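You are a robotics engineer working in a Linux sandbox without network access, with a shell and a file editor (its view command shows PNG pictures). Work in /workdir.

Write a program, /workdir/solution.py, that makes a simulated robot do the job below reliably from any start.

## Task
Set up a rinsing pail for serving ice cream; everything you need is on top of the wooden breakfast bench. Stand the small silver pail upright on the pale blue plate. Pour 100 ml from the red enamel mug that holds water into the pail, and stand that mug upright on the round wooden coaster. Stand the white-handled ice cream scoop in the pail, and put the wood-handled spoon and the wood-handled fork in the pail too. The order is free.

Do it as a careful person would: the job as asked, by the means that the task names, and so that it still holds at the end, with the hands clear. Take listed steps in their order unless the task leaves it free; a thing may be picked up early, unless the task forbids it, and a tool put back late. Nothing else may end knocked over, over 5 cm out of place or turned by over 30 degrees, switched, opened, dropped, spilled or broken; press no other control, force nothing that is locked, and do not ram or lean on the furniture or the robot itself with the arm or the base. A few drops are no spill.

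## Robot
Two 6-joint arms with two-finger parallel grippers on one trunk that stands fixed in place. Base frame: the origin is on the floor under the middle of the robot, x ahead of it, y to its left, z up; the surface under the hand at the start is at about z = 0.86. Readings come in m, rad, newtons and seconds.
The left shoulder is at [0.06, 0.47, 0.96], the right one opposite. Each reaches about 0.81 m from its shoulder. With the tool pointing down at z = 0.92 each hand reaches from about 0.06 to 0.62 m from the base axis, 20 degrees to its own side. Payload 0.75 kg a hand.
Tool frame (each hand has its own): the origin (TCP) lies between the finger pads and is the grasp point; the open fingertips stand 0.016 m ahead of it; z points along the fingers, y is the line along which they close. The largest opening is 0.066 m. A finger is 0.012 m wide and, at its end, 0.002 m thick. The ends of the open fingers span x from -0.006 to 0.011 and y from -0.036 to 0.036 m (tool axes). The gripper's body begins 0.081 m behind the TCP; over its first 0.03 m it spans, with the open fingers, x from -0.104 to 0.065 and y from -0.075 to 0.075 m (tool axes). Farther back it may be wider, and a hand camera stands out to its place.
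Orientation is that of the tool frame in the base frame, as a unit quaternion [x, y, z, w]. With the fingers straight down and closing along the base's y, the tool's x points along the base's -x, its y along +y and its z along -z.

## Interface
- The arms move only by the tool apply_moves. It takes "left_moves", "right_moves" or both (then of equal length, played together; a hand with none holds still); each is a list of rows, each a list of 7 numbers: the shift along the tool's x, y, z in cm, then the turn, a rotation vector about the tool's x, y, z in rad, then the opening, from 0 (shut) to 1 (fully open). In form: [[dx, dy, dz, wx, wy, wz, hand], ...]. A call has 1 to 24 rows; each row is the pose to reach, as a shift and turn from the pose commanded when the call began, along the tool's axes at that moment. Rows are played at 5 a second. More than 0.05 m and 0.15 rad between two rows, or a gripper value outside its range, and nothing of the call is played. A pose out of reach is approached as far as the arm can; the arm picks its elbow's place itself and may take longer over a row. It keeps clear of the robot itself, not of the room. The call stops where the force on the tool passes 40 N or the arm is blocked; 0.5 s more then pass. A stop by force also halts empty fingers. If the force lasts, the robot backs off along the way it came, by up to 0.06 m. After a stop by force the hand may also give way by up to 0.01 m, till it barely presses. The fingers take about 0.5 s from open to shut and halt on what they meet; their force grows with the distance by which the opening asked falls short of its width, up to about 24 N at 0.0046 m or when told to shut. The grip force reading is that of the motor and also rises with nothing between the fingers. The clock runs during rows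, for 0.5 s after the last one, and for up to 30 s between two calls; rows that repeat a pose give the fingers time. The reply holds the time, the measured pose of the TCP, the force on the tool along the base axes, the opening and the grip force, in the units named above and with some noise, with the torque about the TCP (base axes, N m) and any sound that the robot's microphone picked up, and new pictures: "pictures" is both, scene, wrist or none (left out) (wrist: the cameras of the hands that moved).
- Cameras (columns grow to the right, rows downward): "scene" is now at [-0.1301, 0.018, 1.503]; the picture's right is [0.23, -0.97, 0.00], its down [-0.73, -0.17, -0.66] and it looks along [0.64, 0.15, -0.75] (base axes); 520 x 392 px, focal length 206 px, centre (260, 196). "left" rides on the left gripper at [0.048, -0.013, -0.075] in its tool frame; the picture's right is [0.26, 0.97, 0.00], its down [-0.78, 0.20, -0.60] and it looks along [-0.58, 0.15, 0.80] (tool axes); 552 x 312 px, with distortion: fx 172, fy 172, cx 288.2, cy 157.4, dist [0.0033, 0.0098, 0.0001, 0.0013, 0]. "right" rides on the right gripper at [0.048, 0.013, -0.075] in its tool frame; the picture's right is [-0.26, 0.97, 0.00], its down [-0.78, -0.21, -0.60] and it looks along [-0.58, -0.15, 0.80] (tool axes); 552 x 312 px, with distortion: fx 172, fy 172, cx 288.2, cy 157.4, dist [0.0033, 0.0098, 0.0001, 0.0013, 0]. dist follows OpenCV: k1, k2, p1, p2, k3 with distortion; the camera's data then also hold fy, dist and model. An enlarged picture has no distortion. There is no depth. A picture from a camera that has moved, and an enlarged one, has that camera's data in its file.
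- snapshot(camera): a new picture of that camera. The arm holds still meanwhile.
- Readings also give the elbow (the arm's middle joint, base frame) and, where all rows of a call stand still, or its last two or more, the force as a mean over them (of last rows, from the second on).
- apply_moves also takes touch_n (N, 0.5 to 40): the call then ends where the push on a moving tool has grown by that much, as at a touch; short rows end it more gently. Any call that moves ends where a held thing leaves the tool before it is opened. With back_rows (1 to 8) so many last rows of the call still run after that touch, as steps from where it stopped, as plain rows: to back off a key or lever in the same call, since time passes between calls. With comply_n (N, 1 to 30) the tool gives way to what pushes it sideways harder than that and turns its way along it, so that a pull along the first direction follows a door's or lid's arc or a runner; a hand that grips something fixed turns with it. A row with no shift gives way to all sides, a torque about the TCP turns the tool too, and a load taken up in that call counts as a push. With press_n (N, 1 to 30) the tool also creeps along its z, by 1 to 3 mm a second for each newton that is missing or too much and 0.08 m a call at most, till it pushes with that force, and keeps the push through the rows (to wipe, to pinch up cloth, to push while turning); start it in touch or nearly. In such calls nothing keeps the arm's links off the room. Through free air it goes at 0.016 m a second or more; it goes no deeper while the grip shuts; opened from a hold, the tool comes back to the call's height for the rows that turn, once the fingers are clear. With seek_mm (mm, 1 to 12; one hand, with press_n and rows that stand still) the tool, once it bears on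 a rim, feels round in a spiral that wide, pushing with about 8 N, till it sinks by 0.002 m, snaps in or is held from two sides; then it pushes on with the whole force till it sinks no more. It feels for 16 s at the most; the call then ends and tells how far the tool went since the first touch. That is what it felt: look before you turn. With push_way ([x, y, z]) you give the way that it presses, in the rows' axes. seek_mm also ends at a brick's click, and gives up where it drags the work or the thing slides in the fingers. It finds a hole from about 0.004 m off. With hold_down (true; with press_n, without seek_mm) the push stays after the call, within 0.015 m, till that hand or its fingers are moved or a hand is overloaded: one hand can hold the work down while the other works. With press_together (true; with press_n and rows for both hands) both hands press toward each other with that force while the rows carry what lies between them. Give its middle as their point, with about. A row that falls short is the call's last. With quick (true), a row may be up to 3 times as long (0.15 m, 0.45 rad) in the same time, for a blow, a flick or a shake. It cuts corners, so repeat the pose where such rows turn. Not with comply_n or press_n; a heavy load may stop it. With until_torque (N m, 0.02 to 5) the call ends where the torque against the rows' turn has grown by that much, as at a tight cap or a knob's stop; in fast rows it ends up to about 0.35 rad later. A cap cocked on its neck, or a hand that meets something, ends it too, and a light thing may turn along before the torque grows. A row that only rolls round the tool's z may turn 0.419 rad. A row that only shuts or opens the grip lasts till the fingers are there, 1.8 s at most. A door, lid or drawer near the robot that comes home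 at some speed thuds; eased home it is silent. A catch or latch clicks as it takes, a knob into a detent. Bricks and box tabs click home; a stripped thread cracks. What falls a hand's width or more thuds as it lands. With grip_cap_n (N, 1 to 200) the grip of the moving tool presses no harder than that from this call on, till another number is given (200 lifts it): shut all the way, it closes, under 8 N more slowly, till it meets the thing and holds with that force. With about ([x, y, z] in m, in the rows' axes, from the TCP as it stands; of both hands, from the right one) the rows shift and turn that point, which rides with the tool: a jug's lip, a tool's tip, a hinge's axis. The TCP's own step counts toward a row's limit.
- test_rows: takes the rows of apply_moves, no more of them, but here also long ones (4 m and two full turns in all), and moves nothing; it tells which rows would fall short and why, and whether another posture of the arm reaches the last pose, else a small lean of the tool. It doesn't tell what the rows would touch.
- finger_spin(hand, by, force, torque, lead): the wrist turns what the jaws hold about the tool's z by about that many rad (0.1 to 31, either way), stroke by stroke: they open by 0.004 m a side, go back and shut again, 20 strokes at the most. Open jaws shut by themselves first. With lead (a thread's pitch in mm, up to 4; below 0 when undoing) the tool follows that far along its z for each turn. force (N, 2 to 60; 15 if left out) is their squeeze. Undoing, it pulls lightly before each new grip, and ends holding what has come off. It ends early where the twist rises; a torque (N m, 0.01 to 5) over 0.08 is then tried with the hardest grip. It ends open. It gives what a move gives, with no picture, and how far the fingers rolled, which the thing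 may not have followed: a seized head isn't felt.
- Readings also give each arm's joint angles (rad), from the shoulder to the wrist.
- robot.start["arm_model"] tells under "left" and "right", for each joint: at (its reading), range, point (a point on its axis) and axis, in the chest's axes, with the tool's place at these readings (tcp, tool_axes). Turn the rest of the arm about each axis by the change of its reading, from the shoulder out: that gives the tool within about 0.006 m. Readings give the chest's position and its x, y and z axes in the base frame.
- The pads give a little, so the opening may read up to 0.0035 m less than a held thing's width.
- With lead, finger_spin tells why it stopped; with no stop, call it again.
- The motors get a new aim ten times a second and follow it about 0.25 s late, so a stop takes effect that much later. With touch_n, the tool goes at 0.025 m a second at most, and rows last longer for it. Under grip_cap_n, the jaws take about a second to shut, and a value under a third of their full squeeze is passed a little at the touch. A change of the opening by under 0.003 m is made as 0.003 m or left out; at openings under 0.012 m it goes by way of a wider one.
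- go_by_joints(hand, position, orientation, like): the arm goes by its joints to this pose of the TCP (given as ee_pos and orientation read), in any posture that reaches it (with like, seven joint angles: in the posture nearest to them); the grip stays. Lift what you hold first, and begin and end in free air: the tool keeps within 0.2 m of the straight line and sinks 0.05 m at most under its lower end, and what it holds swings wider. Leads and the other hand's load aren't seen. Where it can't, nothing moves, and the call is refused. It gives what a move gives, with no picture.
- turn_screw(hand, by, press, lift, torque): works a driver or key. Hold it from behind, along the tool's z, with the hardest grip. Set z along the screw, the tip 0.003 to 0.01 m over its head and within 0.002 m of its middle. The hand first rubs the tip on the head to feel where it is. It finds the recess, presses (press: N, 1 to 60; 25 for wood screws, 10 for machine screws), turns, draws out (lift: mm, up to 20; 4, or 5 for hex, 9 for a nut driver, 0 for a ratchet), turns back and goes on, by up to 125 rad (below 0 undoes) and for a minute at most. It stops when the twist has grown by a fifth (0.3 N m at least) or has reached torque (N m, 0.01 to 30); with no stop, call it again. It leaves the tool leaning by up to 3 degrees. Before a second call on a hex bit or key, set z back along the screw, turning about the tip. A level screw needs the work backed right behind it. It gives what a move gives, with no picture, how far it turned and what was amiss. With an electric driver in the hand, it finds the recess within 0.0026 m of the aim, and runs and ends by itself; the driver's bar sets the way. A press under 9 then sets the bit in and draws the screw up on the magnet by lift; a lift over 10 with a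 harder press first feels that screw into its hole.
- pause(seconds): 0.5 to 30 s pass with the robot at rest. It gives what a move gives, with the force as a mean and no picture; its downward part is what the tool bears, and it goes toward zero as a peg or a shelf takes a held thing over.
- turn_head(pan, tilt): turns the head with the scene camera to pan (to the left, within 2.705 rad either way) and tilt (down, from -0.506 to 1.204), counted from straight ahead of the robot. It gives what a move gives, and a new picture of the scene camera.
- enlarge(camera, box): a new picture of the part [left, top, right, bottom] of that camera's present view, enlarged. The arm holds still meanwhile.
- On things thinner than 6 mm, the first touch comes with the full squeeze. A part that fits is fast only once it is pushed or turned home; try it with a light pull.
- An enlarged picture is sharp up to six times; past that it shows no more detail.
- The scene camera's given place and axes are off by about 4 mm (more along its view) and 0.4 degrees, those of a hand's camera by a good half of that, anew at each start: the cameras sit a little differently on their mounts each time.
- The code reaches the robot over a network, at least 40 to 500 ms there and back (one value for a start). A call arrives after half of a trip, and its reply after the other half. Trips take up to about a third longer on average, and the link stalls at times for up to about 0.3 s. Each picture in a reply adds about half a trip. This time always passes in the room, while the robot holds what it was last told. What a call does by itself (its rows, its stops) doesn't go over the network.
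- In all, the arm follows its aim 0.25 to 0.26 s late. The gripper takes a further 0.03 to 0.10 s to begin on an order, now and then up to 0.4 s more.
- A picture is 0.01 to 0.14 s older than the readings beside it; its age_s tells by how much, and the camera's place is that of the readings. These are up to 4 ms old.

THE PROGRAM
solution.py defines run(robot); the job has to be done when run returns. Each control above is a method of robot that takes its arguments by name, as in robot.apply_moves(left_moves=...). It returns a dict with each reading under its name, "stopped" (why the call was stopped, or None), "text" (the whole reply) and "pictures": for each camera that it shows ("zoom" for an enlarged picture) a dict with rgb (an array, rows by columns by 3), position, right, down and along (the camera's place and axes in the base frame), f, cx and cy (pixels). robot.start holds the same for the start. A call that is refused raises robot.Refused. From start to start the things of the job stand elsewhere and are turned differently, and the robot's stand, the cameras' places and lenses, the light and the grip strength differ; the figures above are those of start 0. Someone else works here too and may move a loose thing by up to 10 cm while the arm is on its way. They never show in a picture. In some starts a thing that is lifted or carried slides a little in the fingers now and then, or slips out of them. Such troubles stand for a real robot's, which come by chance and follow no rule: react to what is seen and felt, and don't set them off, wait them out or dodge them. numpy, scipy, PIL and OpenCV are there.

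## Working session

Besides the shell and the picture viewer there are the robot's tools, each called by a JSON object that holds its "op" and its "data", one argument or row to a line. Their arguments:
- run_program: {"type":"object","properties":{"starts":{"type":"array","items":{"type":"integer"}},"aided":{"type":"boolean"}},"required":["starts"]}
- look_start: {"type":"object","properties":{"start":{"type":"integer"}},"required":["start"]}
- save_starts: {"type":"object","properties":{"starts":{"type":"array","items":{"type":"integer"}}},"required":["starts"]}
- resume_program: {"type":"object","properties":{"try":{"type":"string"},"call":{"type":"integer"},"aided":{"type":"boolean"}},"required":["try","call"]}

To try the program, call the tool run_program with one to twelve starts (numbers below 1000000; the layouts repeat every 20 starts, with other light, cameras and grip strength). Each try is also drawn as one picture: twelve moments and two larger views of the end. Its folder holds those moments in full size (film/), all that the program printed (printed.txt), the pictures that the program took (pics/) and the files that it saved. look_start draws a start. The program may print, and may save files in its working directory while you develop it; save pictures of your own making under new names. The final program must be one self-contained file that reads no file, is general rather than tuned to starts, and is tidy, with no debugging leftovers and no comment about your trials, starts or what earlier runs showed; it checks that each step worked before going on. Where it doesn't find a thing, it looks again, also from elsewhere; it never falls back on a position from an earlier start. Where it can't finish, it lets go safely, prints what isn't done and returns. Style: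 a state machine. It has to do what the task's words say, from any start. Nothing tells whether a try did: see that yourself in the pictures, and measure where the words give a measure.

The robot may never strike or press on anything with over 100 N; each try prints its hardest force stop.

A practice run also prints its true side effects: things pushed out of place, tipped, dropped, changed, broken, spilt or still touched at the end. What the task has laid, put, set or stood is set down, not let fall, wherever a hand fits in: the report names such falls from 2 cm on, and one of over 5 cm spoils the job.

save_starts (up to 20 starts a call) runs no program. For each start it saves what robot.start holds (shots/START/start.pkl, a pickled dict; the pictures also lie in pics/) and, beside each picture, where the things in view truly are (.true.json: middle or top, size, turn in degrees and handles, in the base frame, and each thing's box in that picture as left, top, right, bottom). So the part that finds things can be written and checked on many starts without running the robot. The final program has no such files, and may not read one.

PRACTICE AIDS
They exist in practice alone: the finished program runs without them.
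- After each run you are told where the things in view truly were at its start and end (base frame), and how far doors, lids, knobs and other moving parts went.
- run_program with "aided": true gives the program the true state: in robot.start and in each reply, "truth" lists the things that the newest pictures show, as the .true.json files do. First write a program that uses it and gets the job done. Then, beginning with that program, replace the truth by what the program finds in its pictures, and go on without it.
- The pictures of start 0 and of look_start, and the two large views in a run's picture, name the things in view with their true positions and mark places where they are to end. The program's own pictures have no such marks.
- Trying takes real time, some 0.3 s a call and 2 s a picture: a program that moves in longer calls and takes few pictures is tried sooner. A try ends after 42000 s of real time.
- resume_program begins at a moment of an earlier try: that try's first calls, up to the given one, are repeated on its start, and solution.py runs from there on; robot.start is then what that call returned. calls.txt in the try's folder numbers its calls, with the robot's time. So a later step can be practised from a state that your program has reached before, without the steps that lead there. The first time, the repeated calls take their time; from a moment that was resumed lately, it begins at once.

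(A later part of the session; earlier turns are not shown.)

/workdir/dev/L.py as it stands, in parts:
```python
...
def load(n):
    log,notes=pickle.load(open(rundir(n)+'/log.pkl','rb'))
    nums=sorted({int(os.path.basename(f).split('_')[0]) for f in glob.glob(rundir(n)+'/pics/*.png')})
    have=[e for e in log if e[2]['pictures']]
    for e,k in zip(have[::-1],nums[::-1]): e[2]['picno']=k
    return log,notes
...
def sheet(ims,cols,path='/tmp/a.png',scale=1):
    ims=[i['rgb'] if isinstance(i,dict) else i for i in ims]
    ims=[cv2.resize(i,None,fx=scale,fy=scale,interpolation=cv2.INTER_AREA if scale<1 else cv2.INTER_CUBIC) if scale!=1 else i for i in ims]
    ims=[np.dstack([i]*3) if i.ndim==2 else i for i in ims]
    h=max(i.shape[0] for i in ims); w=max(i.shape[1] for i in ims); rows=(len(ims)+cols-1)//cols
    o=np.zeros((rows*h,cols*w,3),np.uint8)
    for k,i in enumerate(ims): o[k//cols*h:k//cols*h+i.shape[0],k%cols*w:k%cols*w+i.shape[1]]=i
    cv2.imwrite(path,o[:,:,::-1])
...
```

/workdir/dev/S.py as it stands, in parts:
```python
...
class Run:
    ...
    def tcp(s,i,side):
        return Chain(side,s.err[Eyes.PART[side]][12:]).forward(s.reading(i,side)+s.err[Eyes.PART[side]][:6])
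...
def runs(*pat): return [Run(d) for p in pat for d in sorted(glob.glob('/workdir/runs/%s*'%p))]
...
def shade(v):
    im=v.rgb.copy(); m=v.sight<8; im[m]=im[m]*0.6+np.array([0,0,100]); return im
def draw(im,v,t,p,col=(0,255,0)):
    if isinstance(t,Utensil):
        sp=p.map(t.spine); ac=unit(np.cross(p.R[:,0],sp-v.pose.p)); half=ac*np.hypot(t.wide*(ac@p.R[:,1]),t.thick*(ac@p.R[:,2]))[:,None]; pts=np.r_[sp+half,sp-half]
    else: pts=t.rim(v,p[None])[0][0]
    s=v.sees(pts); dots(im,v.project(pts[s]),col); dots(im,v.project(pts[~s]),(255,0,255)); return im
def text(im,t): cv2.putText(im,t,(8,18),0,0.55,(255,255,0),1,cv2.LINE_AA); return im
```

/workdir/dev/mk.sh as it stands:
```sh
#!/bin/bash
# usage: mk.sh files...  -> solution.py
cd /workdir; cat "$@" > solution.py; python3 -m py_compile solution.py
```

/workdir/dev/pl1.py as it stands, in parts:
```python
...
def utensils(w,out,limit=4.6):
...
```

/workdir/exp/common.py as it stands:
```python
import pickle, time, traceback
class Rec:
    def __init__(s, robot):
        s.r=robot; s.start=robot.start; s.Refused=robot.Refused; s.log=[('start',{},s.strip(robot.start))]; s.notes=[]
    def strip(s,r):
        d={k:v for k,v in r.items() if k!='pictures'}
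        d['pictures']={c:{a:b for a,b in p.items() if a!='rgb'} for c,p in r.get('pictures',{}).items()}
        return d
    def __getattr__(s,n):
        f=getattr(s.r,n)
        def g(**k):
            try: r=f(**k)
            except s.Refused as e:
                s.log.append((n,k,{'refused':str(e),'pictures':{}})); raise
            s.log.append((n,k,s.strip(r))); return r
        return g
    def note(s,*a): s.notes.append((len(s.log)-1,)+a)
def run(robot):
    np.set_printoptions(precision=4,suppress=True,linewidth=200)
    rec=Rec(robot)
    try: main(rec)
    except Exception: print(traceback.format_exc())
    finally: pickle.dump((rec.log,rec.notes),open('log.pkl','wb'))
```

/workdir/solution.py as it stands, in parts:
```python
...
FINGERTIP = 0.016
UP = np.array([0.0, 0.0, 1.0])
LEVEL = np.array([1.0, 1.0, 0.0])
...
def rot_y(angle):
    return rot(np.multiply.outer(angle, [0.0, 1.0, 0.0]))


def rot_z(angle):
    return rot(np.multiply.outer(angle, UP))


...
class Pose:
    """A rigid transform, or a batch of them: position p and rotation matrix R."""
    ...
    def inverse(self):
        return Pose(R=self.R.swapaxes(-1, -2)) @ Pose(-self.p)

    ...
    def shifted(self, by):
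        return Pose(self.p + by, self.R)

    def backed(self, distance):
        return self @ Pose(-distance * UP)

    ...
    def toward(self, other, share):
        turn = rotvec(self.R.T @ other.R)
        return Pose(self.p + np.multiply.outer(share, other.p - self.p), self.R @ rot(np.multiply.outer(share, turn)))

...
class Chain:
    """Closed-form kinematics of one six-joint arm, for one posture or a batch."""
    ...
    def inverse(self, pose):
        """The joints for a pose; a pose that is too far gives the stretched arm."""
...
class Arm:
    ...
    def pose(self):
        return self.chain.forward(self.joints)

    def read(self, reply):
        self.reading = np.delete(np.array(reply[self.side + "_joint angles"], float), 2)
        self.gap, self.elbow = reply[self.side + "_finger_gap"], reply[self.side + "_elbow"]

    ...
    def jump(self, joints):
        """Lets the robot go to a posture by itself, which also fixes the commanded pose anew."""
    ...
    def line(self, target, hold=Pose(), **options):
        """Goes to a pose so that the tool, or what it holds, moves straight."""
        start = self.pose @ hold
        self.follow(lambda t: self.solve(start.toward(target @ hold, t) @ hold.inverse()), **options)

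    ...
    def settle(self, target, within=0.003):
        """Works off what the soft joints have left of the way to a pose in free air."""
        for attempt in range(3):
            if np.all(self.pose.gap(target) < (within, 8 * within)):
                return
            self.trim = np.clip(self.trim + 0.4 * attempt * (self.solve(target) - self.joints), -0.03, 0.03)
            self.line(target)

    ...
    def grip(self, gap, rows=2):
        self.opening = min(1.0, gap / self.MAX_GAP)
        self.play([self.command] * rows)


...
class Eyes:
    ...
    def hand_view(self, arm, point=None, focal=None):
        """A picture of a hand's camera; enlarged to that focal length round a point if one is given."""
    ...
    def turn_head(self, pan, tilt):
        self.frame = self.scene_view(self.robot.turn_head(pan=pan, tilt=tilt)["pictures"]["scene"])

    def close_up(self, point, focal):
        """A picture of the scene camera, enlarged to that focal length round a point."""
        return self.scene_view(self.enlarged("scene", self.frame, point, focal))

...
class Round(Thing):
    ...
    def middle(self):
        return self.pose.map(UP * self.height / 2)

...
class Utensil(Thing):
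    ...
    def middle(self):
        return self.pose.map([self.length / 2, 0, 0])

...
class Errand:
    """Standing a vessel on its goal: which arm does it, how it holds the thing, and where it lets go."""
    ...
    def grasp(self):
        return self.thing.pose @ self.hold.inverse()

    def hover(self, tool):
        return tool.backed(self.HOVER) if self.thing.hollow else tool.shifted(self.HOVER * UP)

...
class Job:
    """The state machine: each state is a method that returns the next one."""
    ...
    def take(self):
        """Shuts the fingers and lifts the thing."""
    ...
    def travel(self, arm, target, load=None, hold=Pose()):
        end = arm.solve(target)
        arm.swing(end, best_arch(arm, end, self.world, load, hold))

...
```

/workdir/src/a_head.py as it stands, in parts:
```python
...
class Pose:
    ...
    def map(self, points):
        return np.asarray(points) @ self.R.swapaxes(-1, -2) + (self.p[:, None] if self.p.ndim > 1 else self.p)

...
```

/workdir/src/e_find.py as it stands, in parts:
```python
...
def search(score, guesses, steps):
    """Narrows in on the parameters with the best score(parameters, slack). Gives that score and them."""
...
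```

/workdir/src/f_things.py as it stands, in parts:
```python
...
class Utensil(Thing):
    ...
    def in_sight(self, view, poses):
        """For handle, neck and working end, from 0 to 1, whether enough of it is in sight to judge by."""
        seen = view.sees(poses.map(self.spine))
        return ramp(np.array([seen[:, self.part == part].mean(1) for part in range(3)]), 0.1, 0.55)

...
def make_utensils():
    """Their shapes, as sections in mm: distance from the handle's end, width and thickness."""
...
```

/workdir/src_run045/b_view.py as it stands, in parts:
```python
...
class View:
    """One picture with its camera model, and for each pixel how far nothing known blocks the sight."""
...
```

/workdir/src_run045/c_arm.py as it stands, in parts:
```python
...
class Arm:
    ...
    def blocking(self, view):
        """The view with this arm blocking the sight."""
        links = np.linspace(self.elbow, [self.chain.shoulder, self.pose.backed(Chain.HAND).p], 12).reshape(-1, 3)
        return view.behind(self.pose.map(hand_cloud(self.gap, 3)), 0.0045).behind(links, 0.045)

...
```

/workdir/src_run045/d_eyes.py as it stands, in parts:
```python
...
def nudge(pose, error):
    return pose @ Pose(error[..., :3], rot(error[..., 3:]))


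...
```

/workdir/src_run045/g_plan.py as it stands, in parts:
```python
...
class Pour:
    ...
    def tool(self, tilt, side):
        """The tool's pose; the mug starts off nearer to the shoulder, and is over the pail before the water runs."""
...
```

View /tmp/a.png

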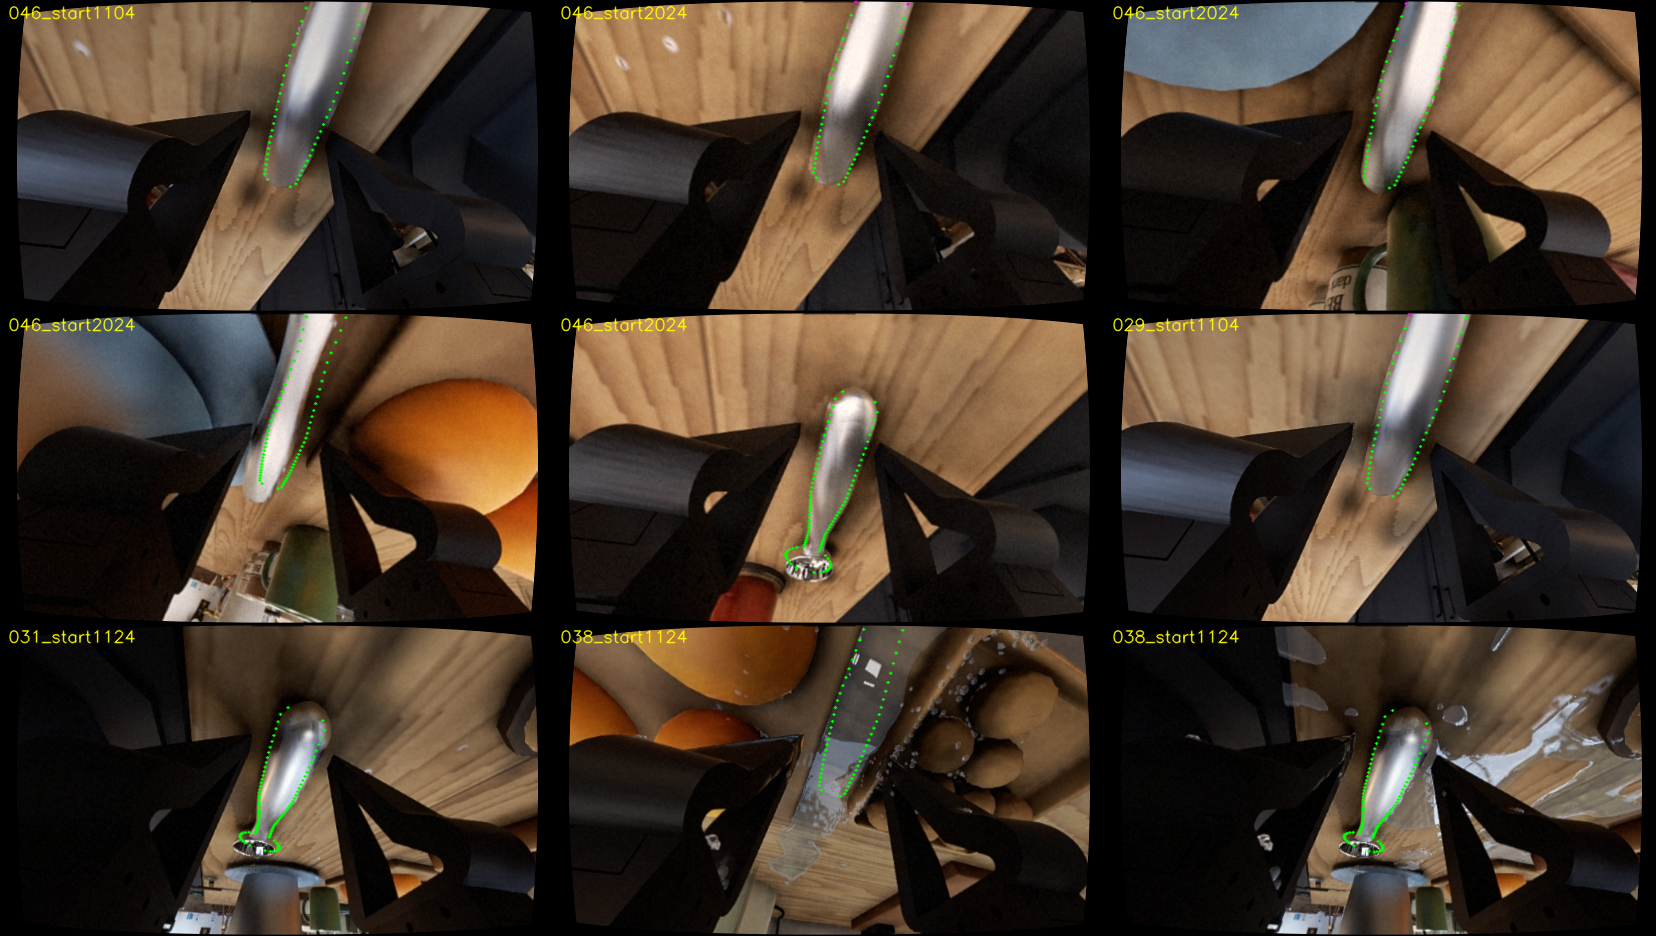

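```bash
cd /workdir && cat dev/inject.py; head -c 600 exp/inj.py; echo; cat exp/p2.py; sed -n 230,236p runs/046_start2024/calls.txt
```

```text
# usage: inject.py RUNPAT STATE K -> exp/inj.py (state at that note)
exec(open('/workdir/dev/S.py').read())
r=runs(sys.argv[1])[0]; i,name,d=r.states(sys.argv[2])[int(sys.argv[3])]
L=lambda x:[np.asarray(a).tolist() for a in x]
open('/workdir/exp/inj.py','w').write('''
def inject(job):
    e=job.eyes; e.errors=np.array(%r)
    for each in job.arms:
        each.offsets, _, mount = e.errors[e.PART[each.side]].reshape(3, 6); each.chain = Chain(each.side, mount)
    P=%r
    for t in job.world.things: t.pose=Pose(*P[t.name])
    th={t.name:t for t in job.world.things}; name=%r
    job.errand=Errand(th[name],th[{'pail':'plate','mug':'coaster'}.get(name,'pail')],job.world)
    job.errand.arm=arm=[a for a in job.arms if a.side==%r][0]; job.errand.hold=Pose(*%r)
    job.world.back=0.515; arm.opening=0.0; arm.loaded=th[name].hollow
    arm.jump(arm.solve(arm.pose.shifted(0.02*UP))); e.turn_head(*e.HEAD)
    job.robot.note('errors',e.errors.copy())
'''%(d['errors'].tolist(),{k:L(v) for k,v in d['poses'].items()},d['thing'],d['arm'],L(d['hold'])))
print('resume at call',i)

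def inject(job):
    e=job.eyes; e.errors=np.array([-0.0012433092949861414, -0.001145911320458365, -0.00315526296038359, 0.002169089477201223, -0.00290683995927242, 0.001844334472768469, 0.015179190167531305, 0.0034963057471512444, -0.0002453373709499726, -0.043288510475045595, 0.014529644830364438, 0.027250640763169902, -0.001655297021680029, 0.0026352533770861654, 0.004621740767468473, -0.0020946008431920707, -0.002054227344118189, -0.001469103248089724, -0.0004804044108666819, -0.0008633613783405985, 0.00017208168723030444, 0.0020917254092051134, -0.00316935010083166, -9.71795131721609e-05
LAST=np.radians(95)
def main(robot):
    job=Job(robot); inject(job); eyes=job.eyes; arm=job.errand.arm; pail=job.world.pail; mug=job.world.mug; hold=job.errand.hold
    pour=Pour(job.errand,pail); home=pour.tool(0.0,pour.side)
    pail.pose=Pose([0.38,0.35,0.83])
    def measure():
        arm.line(home.shifted([-0.16,0.0,0]),speed=0.07); arm.line(home.shifted([-0.17,-0.09,-0.08]),speed=0.07); arm.wait(2.5)
        eyes.close_up((arm.pose@hold).map(0.07*UP),2000); robot.note('S')
        eyes.hand_view(arm); robot.note('H')
        arm.line(home.shifted([-0.16,0.1,0]),speed=0.07)
    arm.line(arm.pose.shifted(0.1*UP),speed=0.07); arm.swing(arm.solve(home),speed=0.08); measure()
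    arm.line(pour.tool(0.0,pour.side),speed=0.07)
    pour.tilt(0,0.65,0.3); pour.tilt(0.65,LAST,0.35); arm.wait(4)
    eyes.hand_view(arm); robot.note('T')
    pour.tilt(LAST,0,0.4); arm.line(arm.pose.shifted(0.05*UP)); measure()
230 413.0 s enlarge
231 416.5 s apply_moves
232 417.5 s go_by_joints
233 423.3 s apply_moves
234 424.4 s pause
235 424.6 s snapshot
236 426.5 s pause
```

```bash
cd /workdir && python3 - <<'E'
exec(open('/workdir/dev/S.py').read())
r=runs('046_start2024')[0]; d=[s for s in r.states('take') if s[2]['thing']=='scoop'][0][2]
L=lambda x:[np.asarray(a).tolist() for a in x]
open('exp/inj2.py','w').write('ERR=%r\nP=%r\n'%(d['errors'].tolist(),{k:L(v) for k,v in d['poses'].items()}))
E
cat > exp/sw1.py <<'E'
def main(robot):
    job=Job(robot); e=job.eyes; e.errors=np.array(ERR); w=job.world
    for each in job.arms:
        each.offsets,_,mount=e.errors[e.PART[each.side]].reshape(3,6); each.chain=Chain(each.side,mount)
    for t in w.things:
        if t.name in P: t.pose=Pose(*P[t.name])
    w.back,w.front=0.47,0.22; arm=job.arms[0]; arm.jump(arm.PARK); e.turn_head(*e.HEAD); robot.note('errors',e.errors.copy())
    s=w.utensils[0]
    def truth():
        for entry in robot.log[::-1]:
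            for o in entry[2].get('truth',[]):
                if o['name']=='ice cream scoop': return o
    def tp():
        o=truth(); return Pose(np.array(o['centre'])*LEVEL,rot_z(np.radians(o['yaw'])))
    t0=tp(); mid=s.middle.copy(); R0=s.pose.R.copy()
    for pitch in (0,0.25):
      for flip in (0,math.pi):
        for hold in ((0.026,0.032,0.038,0.044,0.05,0.056,0.064) if not pitch else (0.032,0.04,0.05)):
            t=tp(); s.pose=Pose(mid+t.p-t0.p,t.R@t0.R.T@R0)@Pose([-s.length/2,0,0])
            g=Pose([hold,0,-0.4*s.height+0.006*math.sin(pitch)],rot_y(math.pi-pitch)@rot_z(flip)).backed(FINGERTIP)
            job.errand=er=Errand(s,w.pail,w,job.arms); er.arm,er.hold=arm,g.inverse()
            try:
                arm.opening=s.opening/arm.MAX_GAP; grasp=er.grasp
                job.travel(arm,er.hover(grasp)); near=er.hover(grasp).toward(grasp,0.4); arm.line(near,speed=.06); arm.settle(near); arm.line(grasp,speed=.04)
                job.take(); e.hand_view(arm); e.close_up(s.middle,800)
                robot.note('trial',dict(hold=(er.hold.p,er.hold.R),tilt=truth()['tilt'],h=hold,flip=flip,pitch=pitch,pose=(s.pose.p,s.pose.R)))
                print('pitch %.2f flip %.0f hold %.3f gap %.4f tilt %d'%(pitch,flip,hold,arm.gap,truth()['tilt']))
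                arm.line(grasp.shifted(.001*UP),speed=.05); arm.least_gap=-1; arm.grip(s.wall+.009); arm.grip(s.opening); arm.line(er.hover(grasp),speed=.08)
            except Setback as x: print(pitch,flip,hold,x); arm.least_gap=-1; arm.grip(s.opening)
E
dev/mk.sh src/*.py exp/inj2.py exp/common.py exp/sw1.py
```

```text
(no output)
```

{"op": "resume_program", "data": {
  "try": "046_start2024",
  "call": 232,
  "aided": true
}}

```text
start 2024: the program ran to its end; ended at 838 s after 286 calls; force stops 0; side effects: none; picture: runs/047_start2024/film.png
truly, at the start (base frame, m): ice pail middle [0.38, 0.02, 0.91], turned 90.0 degrees; dessert plate middle [0.34, 0.2, 0.866], turned 90.0 degrees; enamel camping mug middle [0.368, 0.408, 0.897], turned -64.0 degrees; birch coaster middle [0.361, 0.622, 0.864], turned 75.0 degrees; ice cream scoop middle [0.255, 0.466, 0.873], turned -86.0 degrees; wood-handled spoon middle [0.218, 0.002, 0.864], turned 2.0 degrees; wood-handled fork middle [0.271, -0.147, 0.864], turned -82.0 degrees; enamel water jug middle [0.523, -0.38, 0.945], turned -150.0 degrees; walnut middle [0.488, 0.482, 0.881], turned 130.0 degrees; batter jug middle [0.533, -0.618, 0.92], turned -110.0 degrees; halved orange middle [0.508, 0.345, 0.892], turned -150.0 degrees; walnut middle [0.518, 0.466, 0.881], turned -20.0 degrees; walnut middle [0.516, 0.501, 0.881], turned 80.0 degrees; halved orange middle [0.508, 0.255, 0.892], turned 170.0 degrees; walnut middle [0.549, 0.483, 0.881], turned -170.0 degrees; nut dish middle [0.535, 0.51, 0.872], turned 90.0 degrees
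truly, at the end (base frame, m): ice pail middle [0.338, 0.202, 0.923], turned 120.0 degrees; dessert plate middle [0.34, 0.2, 0.866], turned 90.0 degrees; enamel camping mug middle [0.397, 0.614, 0.906], turned -82.0 degrees; birch coaster middle [0.373, 0.628, 0.864], turned 74.0 degrees; ice cream scoop middle [0.333, 0.542, 0.873], turned -74.0 degrees; wood-handled spoon middle [0.218, 0.002, 0.864], turned 2.0 degrees; wood-handled fork middle [0.271, -0.147, 0.864], turned -82.0 degrees; walnut middle [0.488, 0.482, 0.881], turned 130.0 degrees; walnut middle [0.516, 0.501, 0.881], turned 80.0 degrees; walnut middle [0.546, 0.553, 0.881], turned 30.0 degrees; nut dish middle [0.535, 0.51, 0.872], turned 90.0 degrees; walnut middle [0.518, 0.466, 0.881], turned -20.0 degrees; walnut middle [0.548, 0.518, 0.881], turned -70.0 degrees; walnut middle [0.549, 0.483, 0.881], turned -170.0 degrees; walnut middle [0.578, 0.536, 0.881], turned -120.0 degrees; walnut middle [0.58, 0.501, 0.881], turned 140.0 degrees
truly, parts that move: coffee brewer switch turns from 0 (shut) to 50 (open) degrees: -0 at the start, -0 to -0 on the way, -0 at the end; breakfast bench third top drawer slides from 0 (shut) to 710 (open) mm: 0 at the start, 0 to 0 on the way, 0 at the end; waffle iron lid turns from 0 (shut) to 100 (open) degrees: -0 at the start, -0 to -0 on the way, -0 at the end
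pitch 0.00 flip 0 hold 0.026 gap 0.0261 tilt 23
0 0 0.032 stopped in row 5 (left hand): the held thing left the tool; the commanded pose is now the measured one
0 0 0.038 stopped in row 5 (left hand): the held thing left the tool; the commanded pose is now the measured one
pitch 0.00 flip 0 hold 0.044 gap 0.0264 tilt 3
pitch 0.00 flip 0 hold 0.050 gap 0.0264 tilt 8
0 0 0.056 stopped in row 5 (left hand): the held thing left the tool; the commanded pose is now the measured one
pitch 0.00 flip 0 hold 0.064 gap 0.0264 tilt 1
pitch 0.00 flip 3 hold 0.026 gap 0.0261 tilt 3
pitch 0.00 flip 3 hold 0.032 gap 0.0261 tilt 1
pitch 0.00 flip 3 hold 0.038 gap 0.0264 tilt 3
pitch 0.00 flip 3 hold 0.044 gap 0.0264 tilt 9
pitch 0.00 flip 3 hold 0.050 gap 0.0264 tilt 4
0 3.141592653589793 0.056 stopped in row 5 (left hand): the held thing left the tool; the commanded pose is now the measured one
pitch 0.00 flip 3 hold 0.064 gap 0.0264 tilt 1
0.25 0 0.032 stopped in row 4 (left hand): the held thing left the tool; the commanded pose is now the measured one
pitch 0.25 flip 0 hold 0.040 gap 0.0264 tilt 3
pitch 0.25 flip 0 hold 0.050 gap 0.0264 tilt 2
pitch 0.25 flip 3 hold 0.032 gap 0.0264 tilt 2
pitch 0.25 flip 3 hold 0.040 gap 0.0264 tilt 6
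0.25 3.141592653589793 0.05 the left hand is losing its hold
```

```bash
cd /workdir && export OMP_NUM_THREADS=1 OPENBLAS_NUM_THREADS=1 && cat dev/L.py && ls runs/047_start2024/pics | head -5 && cat > /tmp/y.py <<'E'
import pickle
log,notes=pickle.load(open('/workdir/runs/047_start2024/log.pkl','rb'))
def sc(i):
    s=[o for o in log[i][2].get('truth',[]) if o['name']=='ice cream scoop']; return s and (s[0]['centre'],s[0]['tilt'],s[0]['yaw'])
for i in range(len(log)):
    e=log[i][2]
    if e.get('stopped') or i==len(log)-2:
        for j in range(i-3,min(i+2,len(log))):
            e=log[j][2]; print(j,log[j][0],e.get('left_ee_pos'),e.get('left_finger_gap'),e.get('left_gripper_force'),sc(j),(e.get('stopped') or '')[:20])
        print()
E
python3 /tmp/y.py
```

```text
import pickle,glob,cv2,numpy as np,os,json
def rundir(n):
    return sorted(glob.glob('/workdir/runs/%03d_*'%n))[0] if isinstance(n,int) else n
def load(n):
    log,notes=pickle.load(open(rundir(n)+'/log.pkl','rb'))
    nums=sorted({int(os.path.basename(f).split('_')[0]) for f in glob.glob(rundir(n)+'/pics/*.png')})
    have=[e for e in log if e[2]['pictures']]
    for e,k in zip(have[::-1],nums[::-1]): e[2]['picno']=k
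    return log,notes
def pic(n,log,i,cam=None):
    ps=log[i][2]['pictures']; cam=cam or list(ps)[0]
    p=dict(ps[cam]); p['rgb']=cv2.imread('%s/pics/%03d_%s.png'%(rundir(n),log[i][2]['picno'],cam))[:,:,::-1].copy(); return p
def sheet(ims,cols,path='/tmp/a.png',scale=1):
    ims=[i['rgb'] if isinstance(i,dict) else i for i in ims]
    ims=[cv2.resize(i,None,fx=scale,fy=scale,interpolation=cv2.INTER_AREA if scale<1 else cv2.INTER_CUBIC) if scale!=1 else i for i in ims]
    ims=[np.dstack([i]*3) if i.ndim==2 else i for i in ims]
    h=max(i.shape[0] for i in ims); w=max(i.shape[1] for i in ims); rows=(len(ims)+cols-1)//cols
    o=np.zeros((rows*h,cols*w,3),np.uint8)
    for k,i in enumerate(ims): o[k//cols*h:k//cols*h+i.shape[0],k%cols*w:k%cols*w+i.shape[1]]=i
    cv2.imwrite(path,o[:,:,::-1])
np.set_printoptions(precision=4,suppress=True,linewidth=200)
os.system('rm -f /tmp/a.png')
273_scene.json
273_scene.png
283_left.json
283_left.png
284_zoom.json
21 apply_moves [0.2503, 0.5292, 0.8783] 0.0331 0.1 ([0.256, 0.469, 0.873], 0, -84.0) 
22 apply_moves [0.2503, 0.5292, 0.8782] 0.0261 19.9 ([0.256, 0.468, 0.873], 0, -84.0) 
23 apply_moves [0.2515, 0.5289, 0.9041] 0.0261 20.0 ([0.257, 0.469, 0.896], 2, -84.0) 
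24 apply_moves [0.2521, 0.5282, 0.9361] 0.0 15.3 ([0.258, 0.478, 0.873], 1, -85.0) stopped in row 5 (le
25 apply_moves [0.2521, 0.5282, 0.9361] 0.0481 0.0 ([0.258, 0.478, 0.873], 1, -85.0) 

31 apply_moves [0.2557, 0.535, 0.8812] 0.0331 0.0 ([0.258, 0.478, 0.873], 1, -85.0) 
32 apply_moves [0.2557, 0.535, 0.8812] 0.0261 20.0 ([0.26, 0.478, 0.873], 1, -85.0) 
33 apply_moves [0.2592, 0.5372, 0.9086] 0.0261 20.3 ([0.263, 0.481, 0.9], 1, -85.0) 
34 apply_moves [0.2611, 0.5374, 0.9415] 0.0 15.9 ([0.267, 0.49, 0.873], 1, -85.0) stopped in row 5 (le
35 apply_moves [0.2611, 0.5374, 0.9415] 0.0481 0.0 ([0.267, 0.49, 0.873], 1, -85.0) 

75 apply_moves [0.2726, 0.5301, 0.879] 0.0333 0.0 ([0.275, 0.492, 0.873], 1, -83.0) 
76 apply_moves [0.2726, 0.5301, 0.8788] 0.0267 20.2 ([0.276, 0.492, 0.873], 1, -84.0) 
77 apply_moves [0.2761, 0.5314, 0.9065] 0.0264 19.8 ([0.28, 0.494, 0.897], 5, -82.0) 
78 apply_moves [0.2774, 0.5333, 0.9394] 0.0 14.6 ([0.282, 0.51, 0.873], 1, -82.0) stopped in row 5 (le
79 apply_moves [0.2774, 0.5333, 0.9394] 0.0481 0.0 ([0.282, 0.51, 0.873], 1, -82.0) 

181 apply_moves [0.2927, 0.5519, 0.8823] 0.0484 0.1 ([0.298, 0.515, 0.873], 1, -77.0) 
182 apply_moves [0.2924, 0.5515, 0.882] 0.0333 0.0 ([0.298, 0.515, 0.873], 1, -77.0) 
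183 apply_moves [0.2923, 0.5515, 0.8819] 0.0264 19.7 ([0.3, 0.515, 0.873], 1, -78.0) 
184 apply_moves [0.2958, 0.5509, 0.9117] 0.0 14.5 ([0.305, 0.52, 0.873], 1, -76.0) stopped in row 5 (le
185 apply_moves [0.2958, 0.5509, 0.9117] 0.0481 0.2 ([0.305, 0.52, 0.873], 1, -76.0) 

209 apply_moves [0.3016, 0.59, 0.8934] 0.0461 0.0 ([0.307, 0.521, 0.873], 0, -76.0) 
210 apply_moves [0.3022, 0.5903, 0.8932] 0.0331 0.1 ([0.31, 0.522, 0.873], 1, -79.0) 
211 apply_moves [0.3019, 0.5898, 0.8927] 0.0244 20.1 ([0.315, 0.522, 0.873], 14, -77.0) 
212 apply_moves [0.3054, 0.5919, 0.9137] 0.0 15.1 ([0.32, 0.524, 0.873], 1, -77.0) stopped in row 4 (le
213 apply_moves [0.3056, 0.5922, 0.9137] 0.0484 0.1 ([0.32, 0.524, 0.873], 1, -77.0) 

282 apply_moves [0.3249, 0.5829, 0.8926] 0.0467 0.0 ([0.328, 0.533, 0.873], 0, -75.0) 
283 apply_moves [0.3215, 0.581, 0.8841] 0.0328 0.1 ([0.331, 0.534, 0.873], 1, -76.0) 
284 apply_moves [0.3211, 0.5812, 0.8839] 0.0264 19.4 ([0.33, 0.534, 0.873], 1, -75.0) 
285 apply_moves [0.3223, 0.5838, 0.9128] 0.0136 0.1 ([0.333, 0.542, 0.873], 2, -74.0) 
286 apply_moves [0.3224, 0.5844, 0.9139] 0.0484 0.0 ([0.333, 0.542, 0.873], 0, -74.0) 
```

```bash
cd /workdir && export OMP_NUM_THREADS=1 OPENBLAS_NUM_THREADS=1 && sed -n 1,158p src/a_head.py | sed -n '15,110p' && cat > dev/sw2.py <<'E'
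exec(open('/workdir/dev/S.py').read())
s=make_utensils()[0]
def swivel(views,tool,hold,top=1.0):
    pose=tool@hold; pivot=Pose(hold.inverse().map(0.4*FINGERTIP*UP)*(1,0,0))
    down=np.sign(pose.R[2,2])
    steps=np.array([0.001,0.001,0.001,0,0.03,0.01])
    def poses(g): return nudge(pose@pivot,g*steps)@pivot.inverse()
    def score(g,slack): return sum(s.score(v,poses(g),slack) for v in views)/len(views)-(g**2)@(1e-3,1e-3,1e-3,0,5e-5,1e-3)
    g0=np.outer(np.arange(-3,top/0.03),[0,0,0,0,down,0])
    b,g=search(score,g0,steps>0); return b,np.degrees(down*g[4]*.03),poses(g)
if __name__=='__main__':
  r=runs('047')[0]; ims=[]
  for n in r.notes:
    if n[1]!='trial': continue
    i,d=n[0],n[2]; h,c=r.mview(i-1),r.mview(i); tool=r.tcp(i,'left'); hold=Pose(*d['hold'])
    R=[swivel(v,tool,hold,.6) for v in ([h],[c],[h,c])]
    print(d['h'],d['flip'] and 1,'true',d['tilt'],' | '.join('%.2f %5.1f'%x[:2] for x in R))
    if d['tilt']>5: ims+= [draw(shade(h),h,s,R[0][2]),draw(shade(c),c,s,R[1][2])]
  sheet(ims[:8],4)
E
python3 dev/sw2.py
```

```text
from scipy.spatial import cKDTree
from scipy.spatial.transform import Rotation

BENCH_Z = 0.86
WANTED_ML, TOLERANCE_ML, GAUGE_ERROR_ML = 100.0, 10.0, 6.0
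FINGERTIP = 0.016
UP = np.array([0.0, 0.0, 1.0])
LEVEL = np.array([1.0, 1.0, 0.0])


# ---------------------------------------------------------------- geometry

def unit(v):
    return v / np.linalg.norm(v, axis=-1, keepdims=True)


def rot(vector):
    return Rotation.from_rotvec(vector).as_matrix()


def rotvec(matrix):
    return Rotation.from_matrix(matrix).as_rotvec()


def rot_x(angle):
    return rot(np.multiply.outer(angle, [1.0, 0.0, 0.0]))


def rot_y(angle):
    return rot(np.multiply.outer(angle, [0.0, 1.0, 0.0]))


def rot_z(angle):
    return rot(np.multiply.outer(angle, UP))


def heading(angle):
    return np.stack([np.cos(angle), np.sin(angle), np.zeros_like(angle)], -1)


def bearing(v):
    return np.arctan2(v[..., 1], v[..., 0])


def apart(a, b):
    """The level distance between two points."""
    return np.linalg.norm((a - b) * LEVEL, axis=-1)


def all_round(count):
    return np.linspace(0, 2 * math.pi, count, endpoint=False)


def ring(radius, count=48, z=0.0):
    return radius * heading(all_round(count)) + z * UP


def combinations(*choices):
    return np.array(list(itertools.product(*choices)))


def first(pair):
    return pair[0]


class Pose:
    """A rigid transform, or a batch of them: position p and rotation matrix R."""

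    def __init__(self, p=(0.0, 0.0, 0.0), R=np.eye(3)):
        p, R = np.asarray(p, float), np.asarray(R, float)
        self.p, self.R = p + 0 * R[..., 0], R + 0 * p[..., None]

    def __matmul__(self, other):
        return Pose(self.p + (self.R @ other.p[..., None])[..., 0], self.R @ other.R)

    def __getitem__(self, index):
        return Pose(self.p[index], self.R[index])

    def inverse(self):
        return Pose(R=self.R.swapaxes(-1, -2)) @ Pose(-self.p)

    def map(self, points):
        return np.asarray(points) @ self.R.swapaxes(-1, -2) + (self.p[:, None] if self.p.ndim > 1 else self.p)

    def shifted(self, by):
        return Pose(self.p + by, self.R)

    def backed(self, distance):
        return self @ Pose(-distance * UP)

    def turned(self, R, about):
        return Pose(about, R) @ self.shifted(-about)

    def toward(self, other, share):
        turn = rotvec(self.R.T @ other.R)
        return Pose(self.p + np.multiply.outer(share, other.p - self.p), self.R @ rot(np.multiply.outer(share, turn)))
0.026 0 true 23 0.04  12.6 | 0.66  23.2 | 0.33  23.6
0.044 0 true 3 0.24   6.4 | 0.53   2.9 | 0.37   1.8
0.05 0 true 8 0.27 -14.4 | 0.55   5.7 | 0.40   5.6
0.064 0 true 1 0.45  -7.4 | 0.51   1.5 | 0.46  -0.4
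0.026 1 true 3 0.49  49.9 | 0.51   2.8 | 0.47   2.6
0.032 1 true 1 0.52  47.9 | 0.48   1.7 | 0.45   0.9
0.038 1 true 3 0.51  47.8 | 0.51   3.0 | 0.47  -1.5
0.044 1 true 9 0.51  47.1 | 0.50   4.2 | 0.46   5.1
0.05 1 true 4 0.52  45.4 | 0.50   3.4 | 0.47   3.2
0.064 1 true 1 0.58  38.0 | 0.50   1.1 | 0.45   0.9
0.04 0 true 3 0.17  14.7 | 0.48   3.2 | 0.32   2.0
0.05 0 true 2 0.25   9.3 | 0.48  -2.8 | 0.35   0.1
0.032 1 true 2 0.54  32.8 | 0.46   2.3 | 0.45   1.0
0.04 1 true 6 0.58  32.3 | 0.50   2.5 | 0.48   1.2
```

View /tmp/a.png

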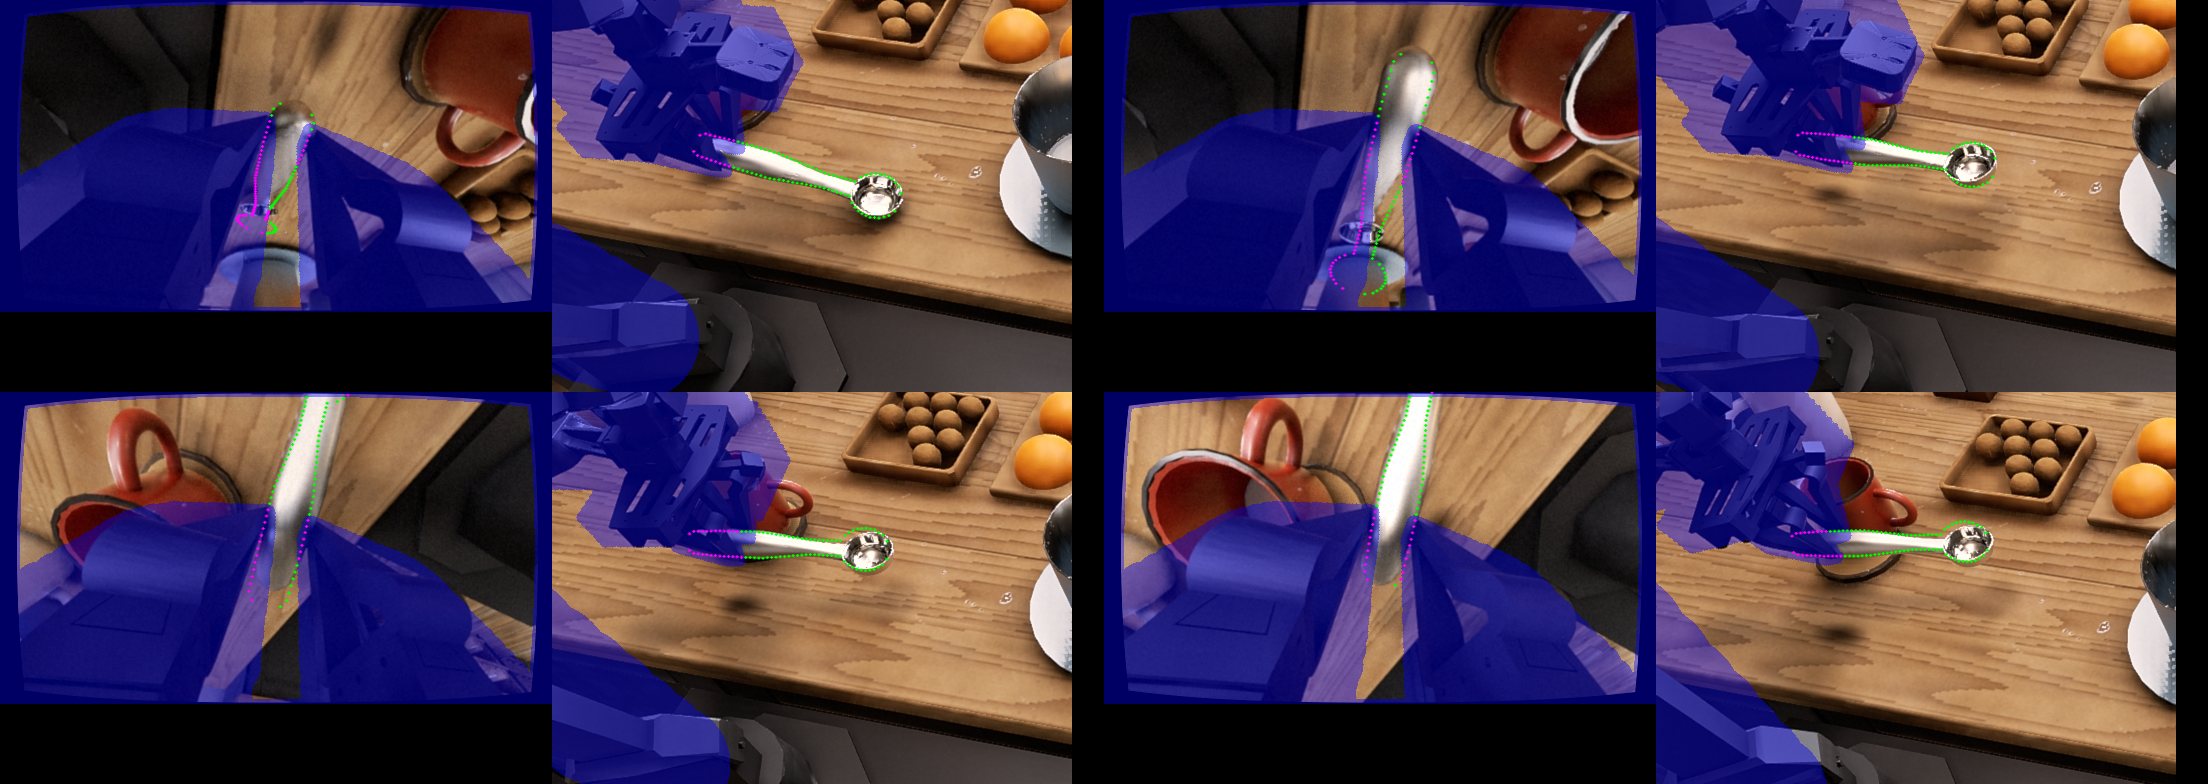

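```bash
cd /workdir && export OMP_NUM_THREADS=1 OPENBLAS_NUM_THREADS=1 && cat > dev/sw3.py <<'E'
__name__='x'; exec(open('/workdir/dev/sw2.py').read())
ims=[]
for d in [d for p in sys.argv[1:] for d in sorted(glob.glob('/workdir/runs/%s*'%p)) if os.path.exists(d+'/log.pkl') and glob.glob(d+'/pics/*.png')]:
    r=Run(d); S=r.states()
    for k,st in enumerate(S):
        if st[1]!='has_moved' or st[2]['thing']!='scoop' or st[2]['kind']!='Insertion': continue
        r.err=st[2]['errors']; side=st[2]['arm']; i=st[0]+1; hold=Pose(*st[2]['hold']); tool=r.tcp(i,side)
        try: v=r.mview(i)
        except KeyError: continue
        b,a,p=swivel([v],tool,hold); s0=s.score(v,(tool@hold)[None],.003)[0]
        j=[x for x in S[:k] if x[1]=='carry'][-1][0]; u=View(pic(r.d,r.log,3)); u.pose=nudge(u.given,r.err[:6]); u=r.arm(j,side).blocking(u)
        off=np.linalg.norm((tool@hold).map([s.length/2,0,0])-r.truth_at(i)['scoop']['centre'])
        print(r.name,'off %2.0f mm  swivel %5.1f score %.2f (%.2f) sight'%(1e3*off,a,b,s0),s.in_sight(v,p[None])[:,0].round(1),'at lift',s.in_sight(u,(r.tcp(j,side)@hold)[None])[:,0].round(1),flush=True)
        if abs(a)>9: ims.append(text(draw(shade(v),v,s,p),r.name+' %.0f'%a))
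sheet(ims[:9],3)
E
python3 dev/sw3.py 028 029 03 044 046
```

```text
029_start1100 off  3 mm  swivel  -4.9 score 0.70 (0.70) sight [0. 1. 1.] at lift [1. 1. 1.]
029_start1101 off 11 mm  swivel   0.4 score 0.38 (0.54) sight [0.6 1.  1. ] at lift [0. 1. 1.]
029_start1102 off  5 mm  swivel   0.3 score 0.76 (0.71) sight [0. 1. 1.] at lift [0.2 0.4 1. ]
029_start1103 off  3 mm  swivel   0.4 score 0.41 (0.45) sight [0. 1. 1.] at lift [0. 1. 1.]
029_start1104 off  3 mm  swivel  -1.8 score 0.57 (0.53) sight [0. 1. 1.] at lift [0.9 1.  1. ]
029_start1105 off  2 mm  swivel  -3.1 score 0.28 (0.17) sight [0.1 1.  1. ] at lift [0. 1. 1.]
029_start1106 off  4 mm  swivel   0.4 score 0.40 (0.48) sight [0. 1. 1.] at lift [0.  0.5 1. ]
029_start1107 off  5 mm  swivel   0.7 score 0.36 (0.35) sight [0. 1. 1.] at lift [0.4 0.  1. ]
030_start1100 off  4 mm  swivel  -6.6 score 0.70 (0.67) sight [0. 1. 1.] at lift [1. 1. 1.]
030_start1101 off 11 mm  swivel   1.5 score 0.41 (0.52) sight [0.6 1.  1. ] at lift [0. 1. 1.]
030_start1106 off  6 mm  swivel   0.4 score 0.40 (0.53) sight [0. 1. 1.] at lift [0.  0.5 1. ]
030_start1109 off 63 mm  swivel  43.9 score 0.44 (0.23) sight [0. 1. 1.] at lift [1. 1. 1.]
030_start1116 off  8 mm  swivel   1.4 score 0.34 (0.47) sight [0.3 1.  1. ] at lift [0. 1. 1.]
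030_start1118 off  6 mm  swivel  -0.1 score 0.27 (0.23) sight [0. 0. 1.] at lift [0.1 1.  1. ]
031_start1100 off  3 mm  swivel  -3.0 score 0.70 (0.69) sight [0. 1. 1.] at lift [1. 1. 1.]
031_start1116 off  2 mm  swivel   3.0 score 0.26 (0.19) sight [0. 0. 1.] at lift [0. 0. 1.]
031_start1121 off  7 mm  swivel  -3.5 score 0.35 (0.28) sight [0.2 1.  1. ] at lift [0. 1. 1.]
031_start1122 off  2 mm  swivel   3.5 score 0.71 (0.40) sight [0. 1. 1.] at lift [0.2 0.4 1. ]
031_start1123 off  4 mm  swivel   1.8 score 0.52 (0.57) sight [0. 1. 1.] at lift [0. 1. 1.]
031_start1124 off  2 mm  swivel  -0.9 score 0.27 (0.22) sight [0. 0. 1.] at lift [1. 1. 1.]
031_start1125 off  4 mm  swivel   2.9 score 0.25 (0.26) sight [0. 0. 1.] at lift [0.1 0.5 1. ]
031_start1127 off  3 mm  swivel  -0.0 score 0.48 (0.52) sight [0.3 1.  1. ] at lift [0.7 1.  1. ]
031_start1130 off  4 mm  swivel   6.9 score 0.28 (0.16) sight [0. 0. 1.] at lift [0.2 0.1 1. ]
031_start1137 off  3 mm  swivel  -0.6 score 0.69 (0.52) sight [0. 1. 1.] at lift [0.6 0.  0.9]
032_start67 off  3 mm  swivel  -1.3 score 0.40 (0.31) sight [0.  0.8 1. ] at lift [0.6 1.  1. ]
032_start77 off  3 mm  swivel   0.0 score 0.31 (0.20) sight [0. 0. 1.] at lift [0.  0.  0.7]
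035_start2006 off  5 mm  swivel   0.9 score 0.39 (0.46) sight [0. 1. 1.] at lift [0.  0.5 1. ]
035_start2010 off  4 mm  swivel  -1.4 score 0.22 (0.13) sight [0. 0. 1.] at lift [0.2 0.  1. ]
035_start2016 off  9 mm  swivel   0.7 score 0.37 (0.45) sight [0.4 1.  1. ] at lift [0. 1. 1.]
037_start1106 off  6 mm  swivel  -0.2 score 0.40 (0.51) sight [0. 1. 1.] at lift [0.  0.5 1. ]
037_start1121 off 72 mm  swivel  -2.0 score 0.16 (0.17) sight [0.2 1.  1. ] at lift [0. 1. 1.]
037_start1137 off  4 mm  swivel   1.4 score 0.31 (0.18) sight [0. 0. 1.] at lift [0.  0.  0.7]
037_start2006 off 10 mm  swivel  -8.3 score 0.36 (0.12) sight [0. 1. 1.] at lift [0.  0.8 1. ]
037_start2010 off  4 mm  swivel  -0.1 score 0.22 (0.20) sight [0. 0. 1.] at lift [0.2 0.1 1. ]
038_start1103 off  4 mm  swivel   0.8 score 0.39 (0.40) sight [0. 1. 1.] at lift [0. 1. 1.]
038_start1124 off  3 mm  swivel  -5.0 score 0.28 (0.21) sight [0. 0. 1.] at lift [1. 1. 1.]
038_start2010 off  4 mm  swivel   2.4 score 0.20 (0.19) sight [0. 0. 1.] at lift [0.1 0.1 1. ]
044_start2021 off 14 mm  swivel   3.9 score 0.37 (0.40) sight [0.2 1.  1. ] at lift [0. 1. 1.]
044_start2026 off  7 mm  swivel  -0.1 score 0.36 (0.49) sight [0.1 1.  1. ] at lift [0.  0.8 1. ]
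044_start2029 off  3 mm  swivel   1.7 score 0.66 (0.67) sight [0. 1. 1.] at lift [1. 1. 1.]
044_start2032 off  9 mm  swivel  -0.4 score 0.66 (0.50) sight [0. 1. 1.] at lift [0. 1. 1.]
044_start2034 off  8 mm  swivel  -3.0 score 0.36 (0.32) sight [1. 1. 1.] at lift [0.8 0.  0. ]
044_start2039 off  5 mm  swivel   1.3 score 0.50 (0.49) sight [0. 1. 1.] at lift [1. 1. 1.]
046_start1104 off 26 mm  swivel  25.2 score 0.25 (0.08) sight [0. 1. 1.] at lift [0.9 1.  1. ]
046_start2024 off 37 mm  swivel  38.4 score 0.27 (0.06) sight [0. 1. 1.] at lift [0.8 1.  1. ]
046_start2024 off 39 mm  swivel  43.9 score 0.26 (0.06) sight [0. 1. 1.] at lift [0. 1. 1.]
046_start2024 off 44 mm  swivel  53.9 score 0.30 (0.06) sight [0. 1. 1.] at lift [0.7 1.  1. ]
046_start2024 off  4 mm  swivel  -2.7 score 0.46 (0.25) sight [0. 1. 1.] at lift [0.4 0.  1. ]
046_start2026 off  5 mm  swivel  -0.4 score 0.40 (0.52) sight [0.1 1.  1. ] at lift [0.  0.7 1. ]
046_start2028 off  8 mm  swivel   1.6 score 0.51 (0.52) sight [0.2 1.  1. ] at lift [0.4 0.  1. ]
046_start2048 off  3 mm  swivel  -0.9 score 0.45 (0.52) sight [0.3 1.  1. ] at lift [0.4 0.  1. ]
```

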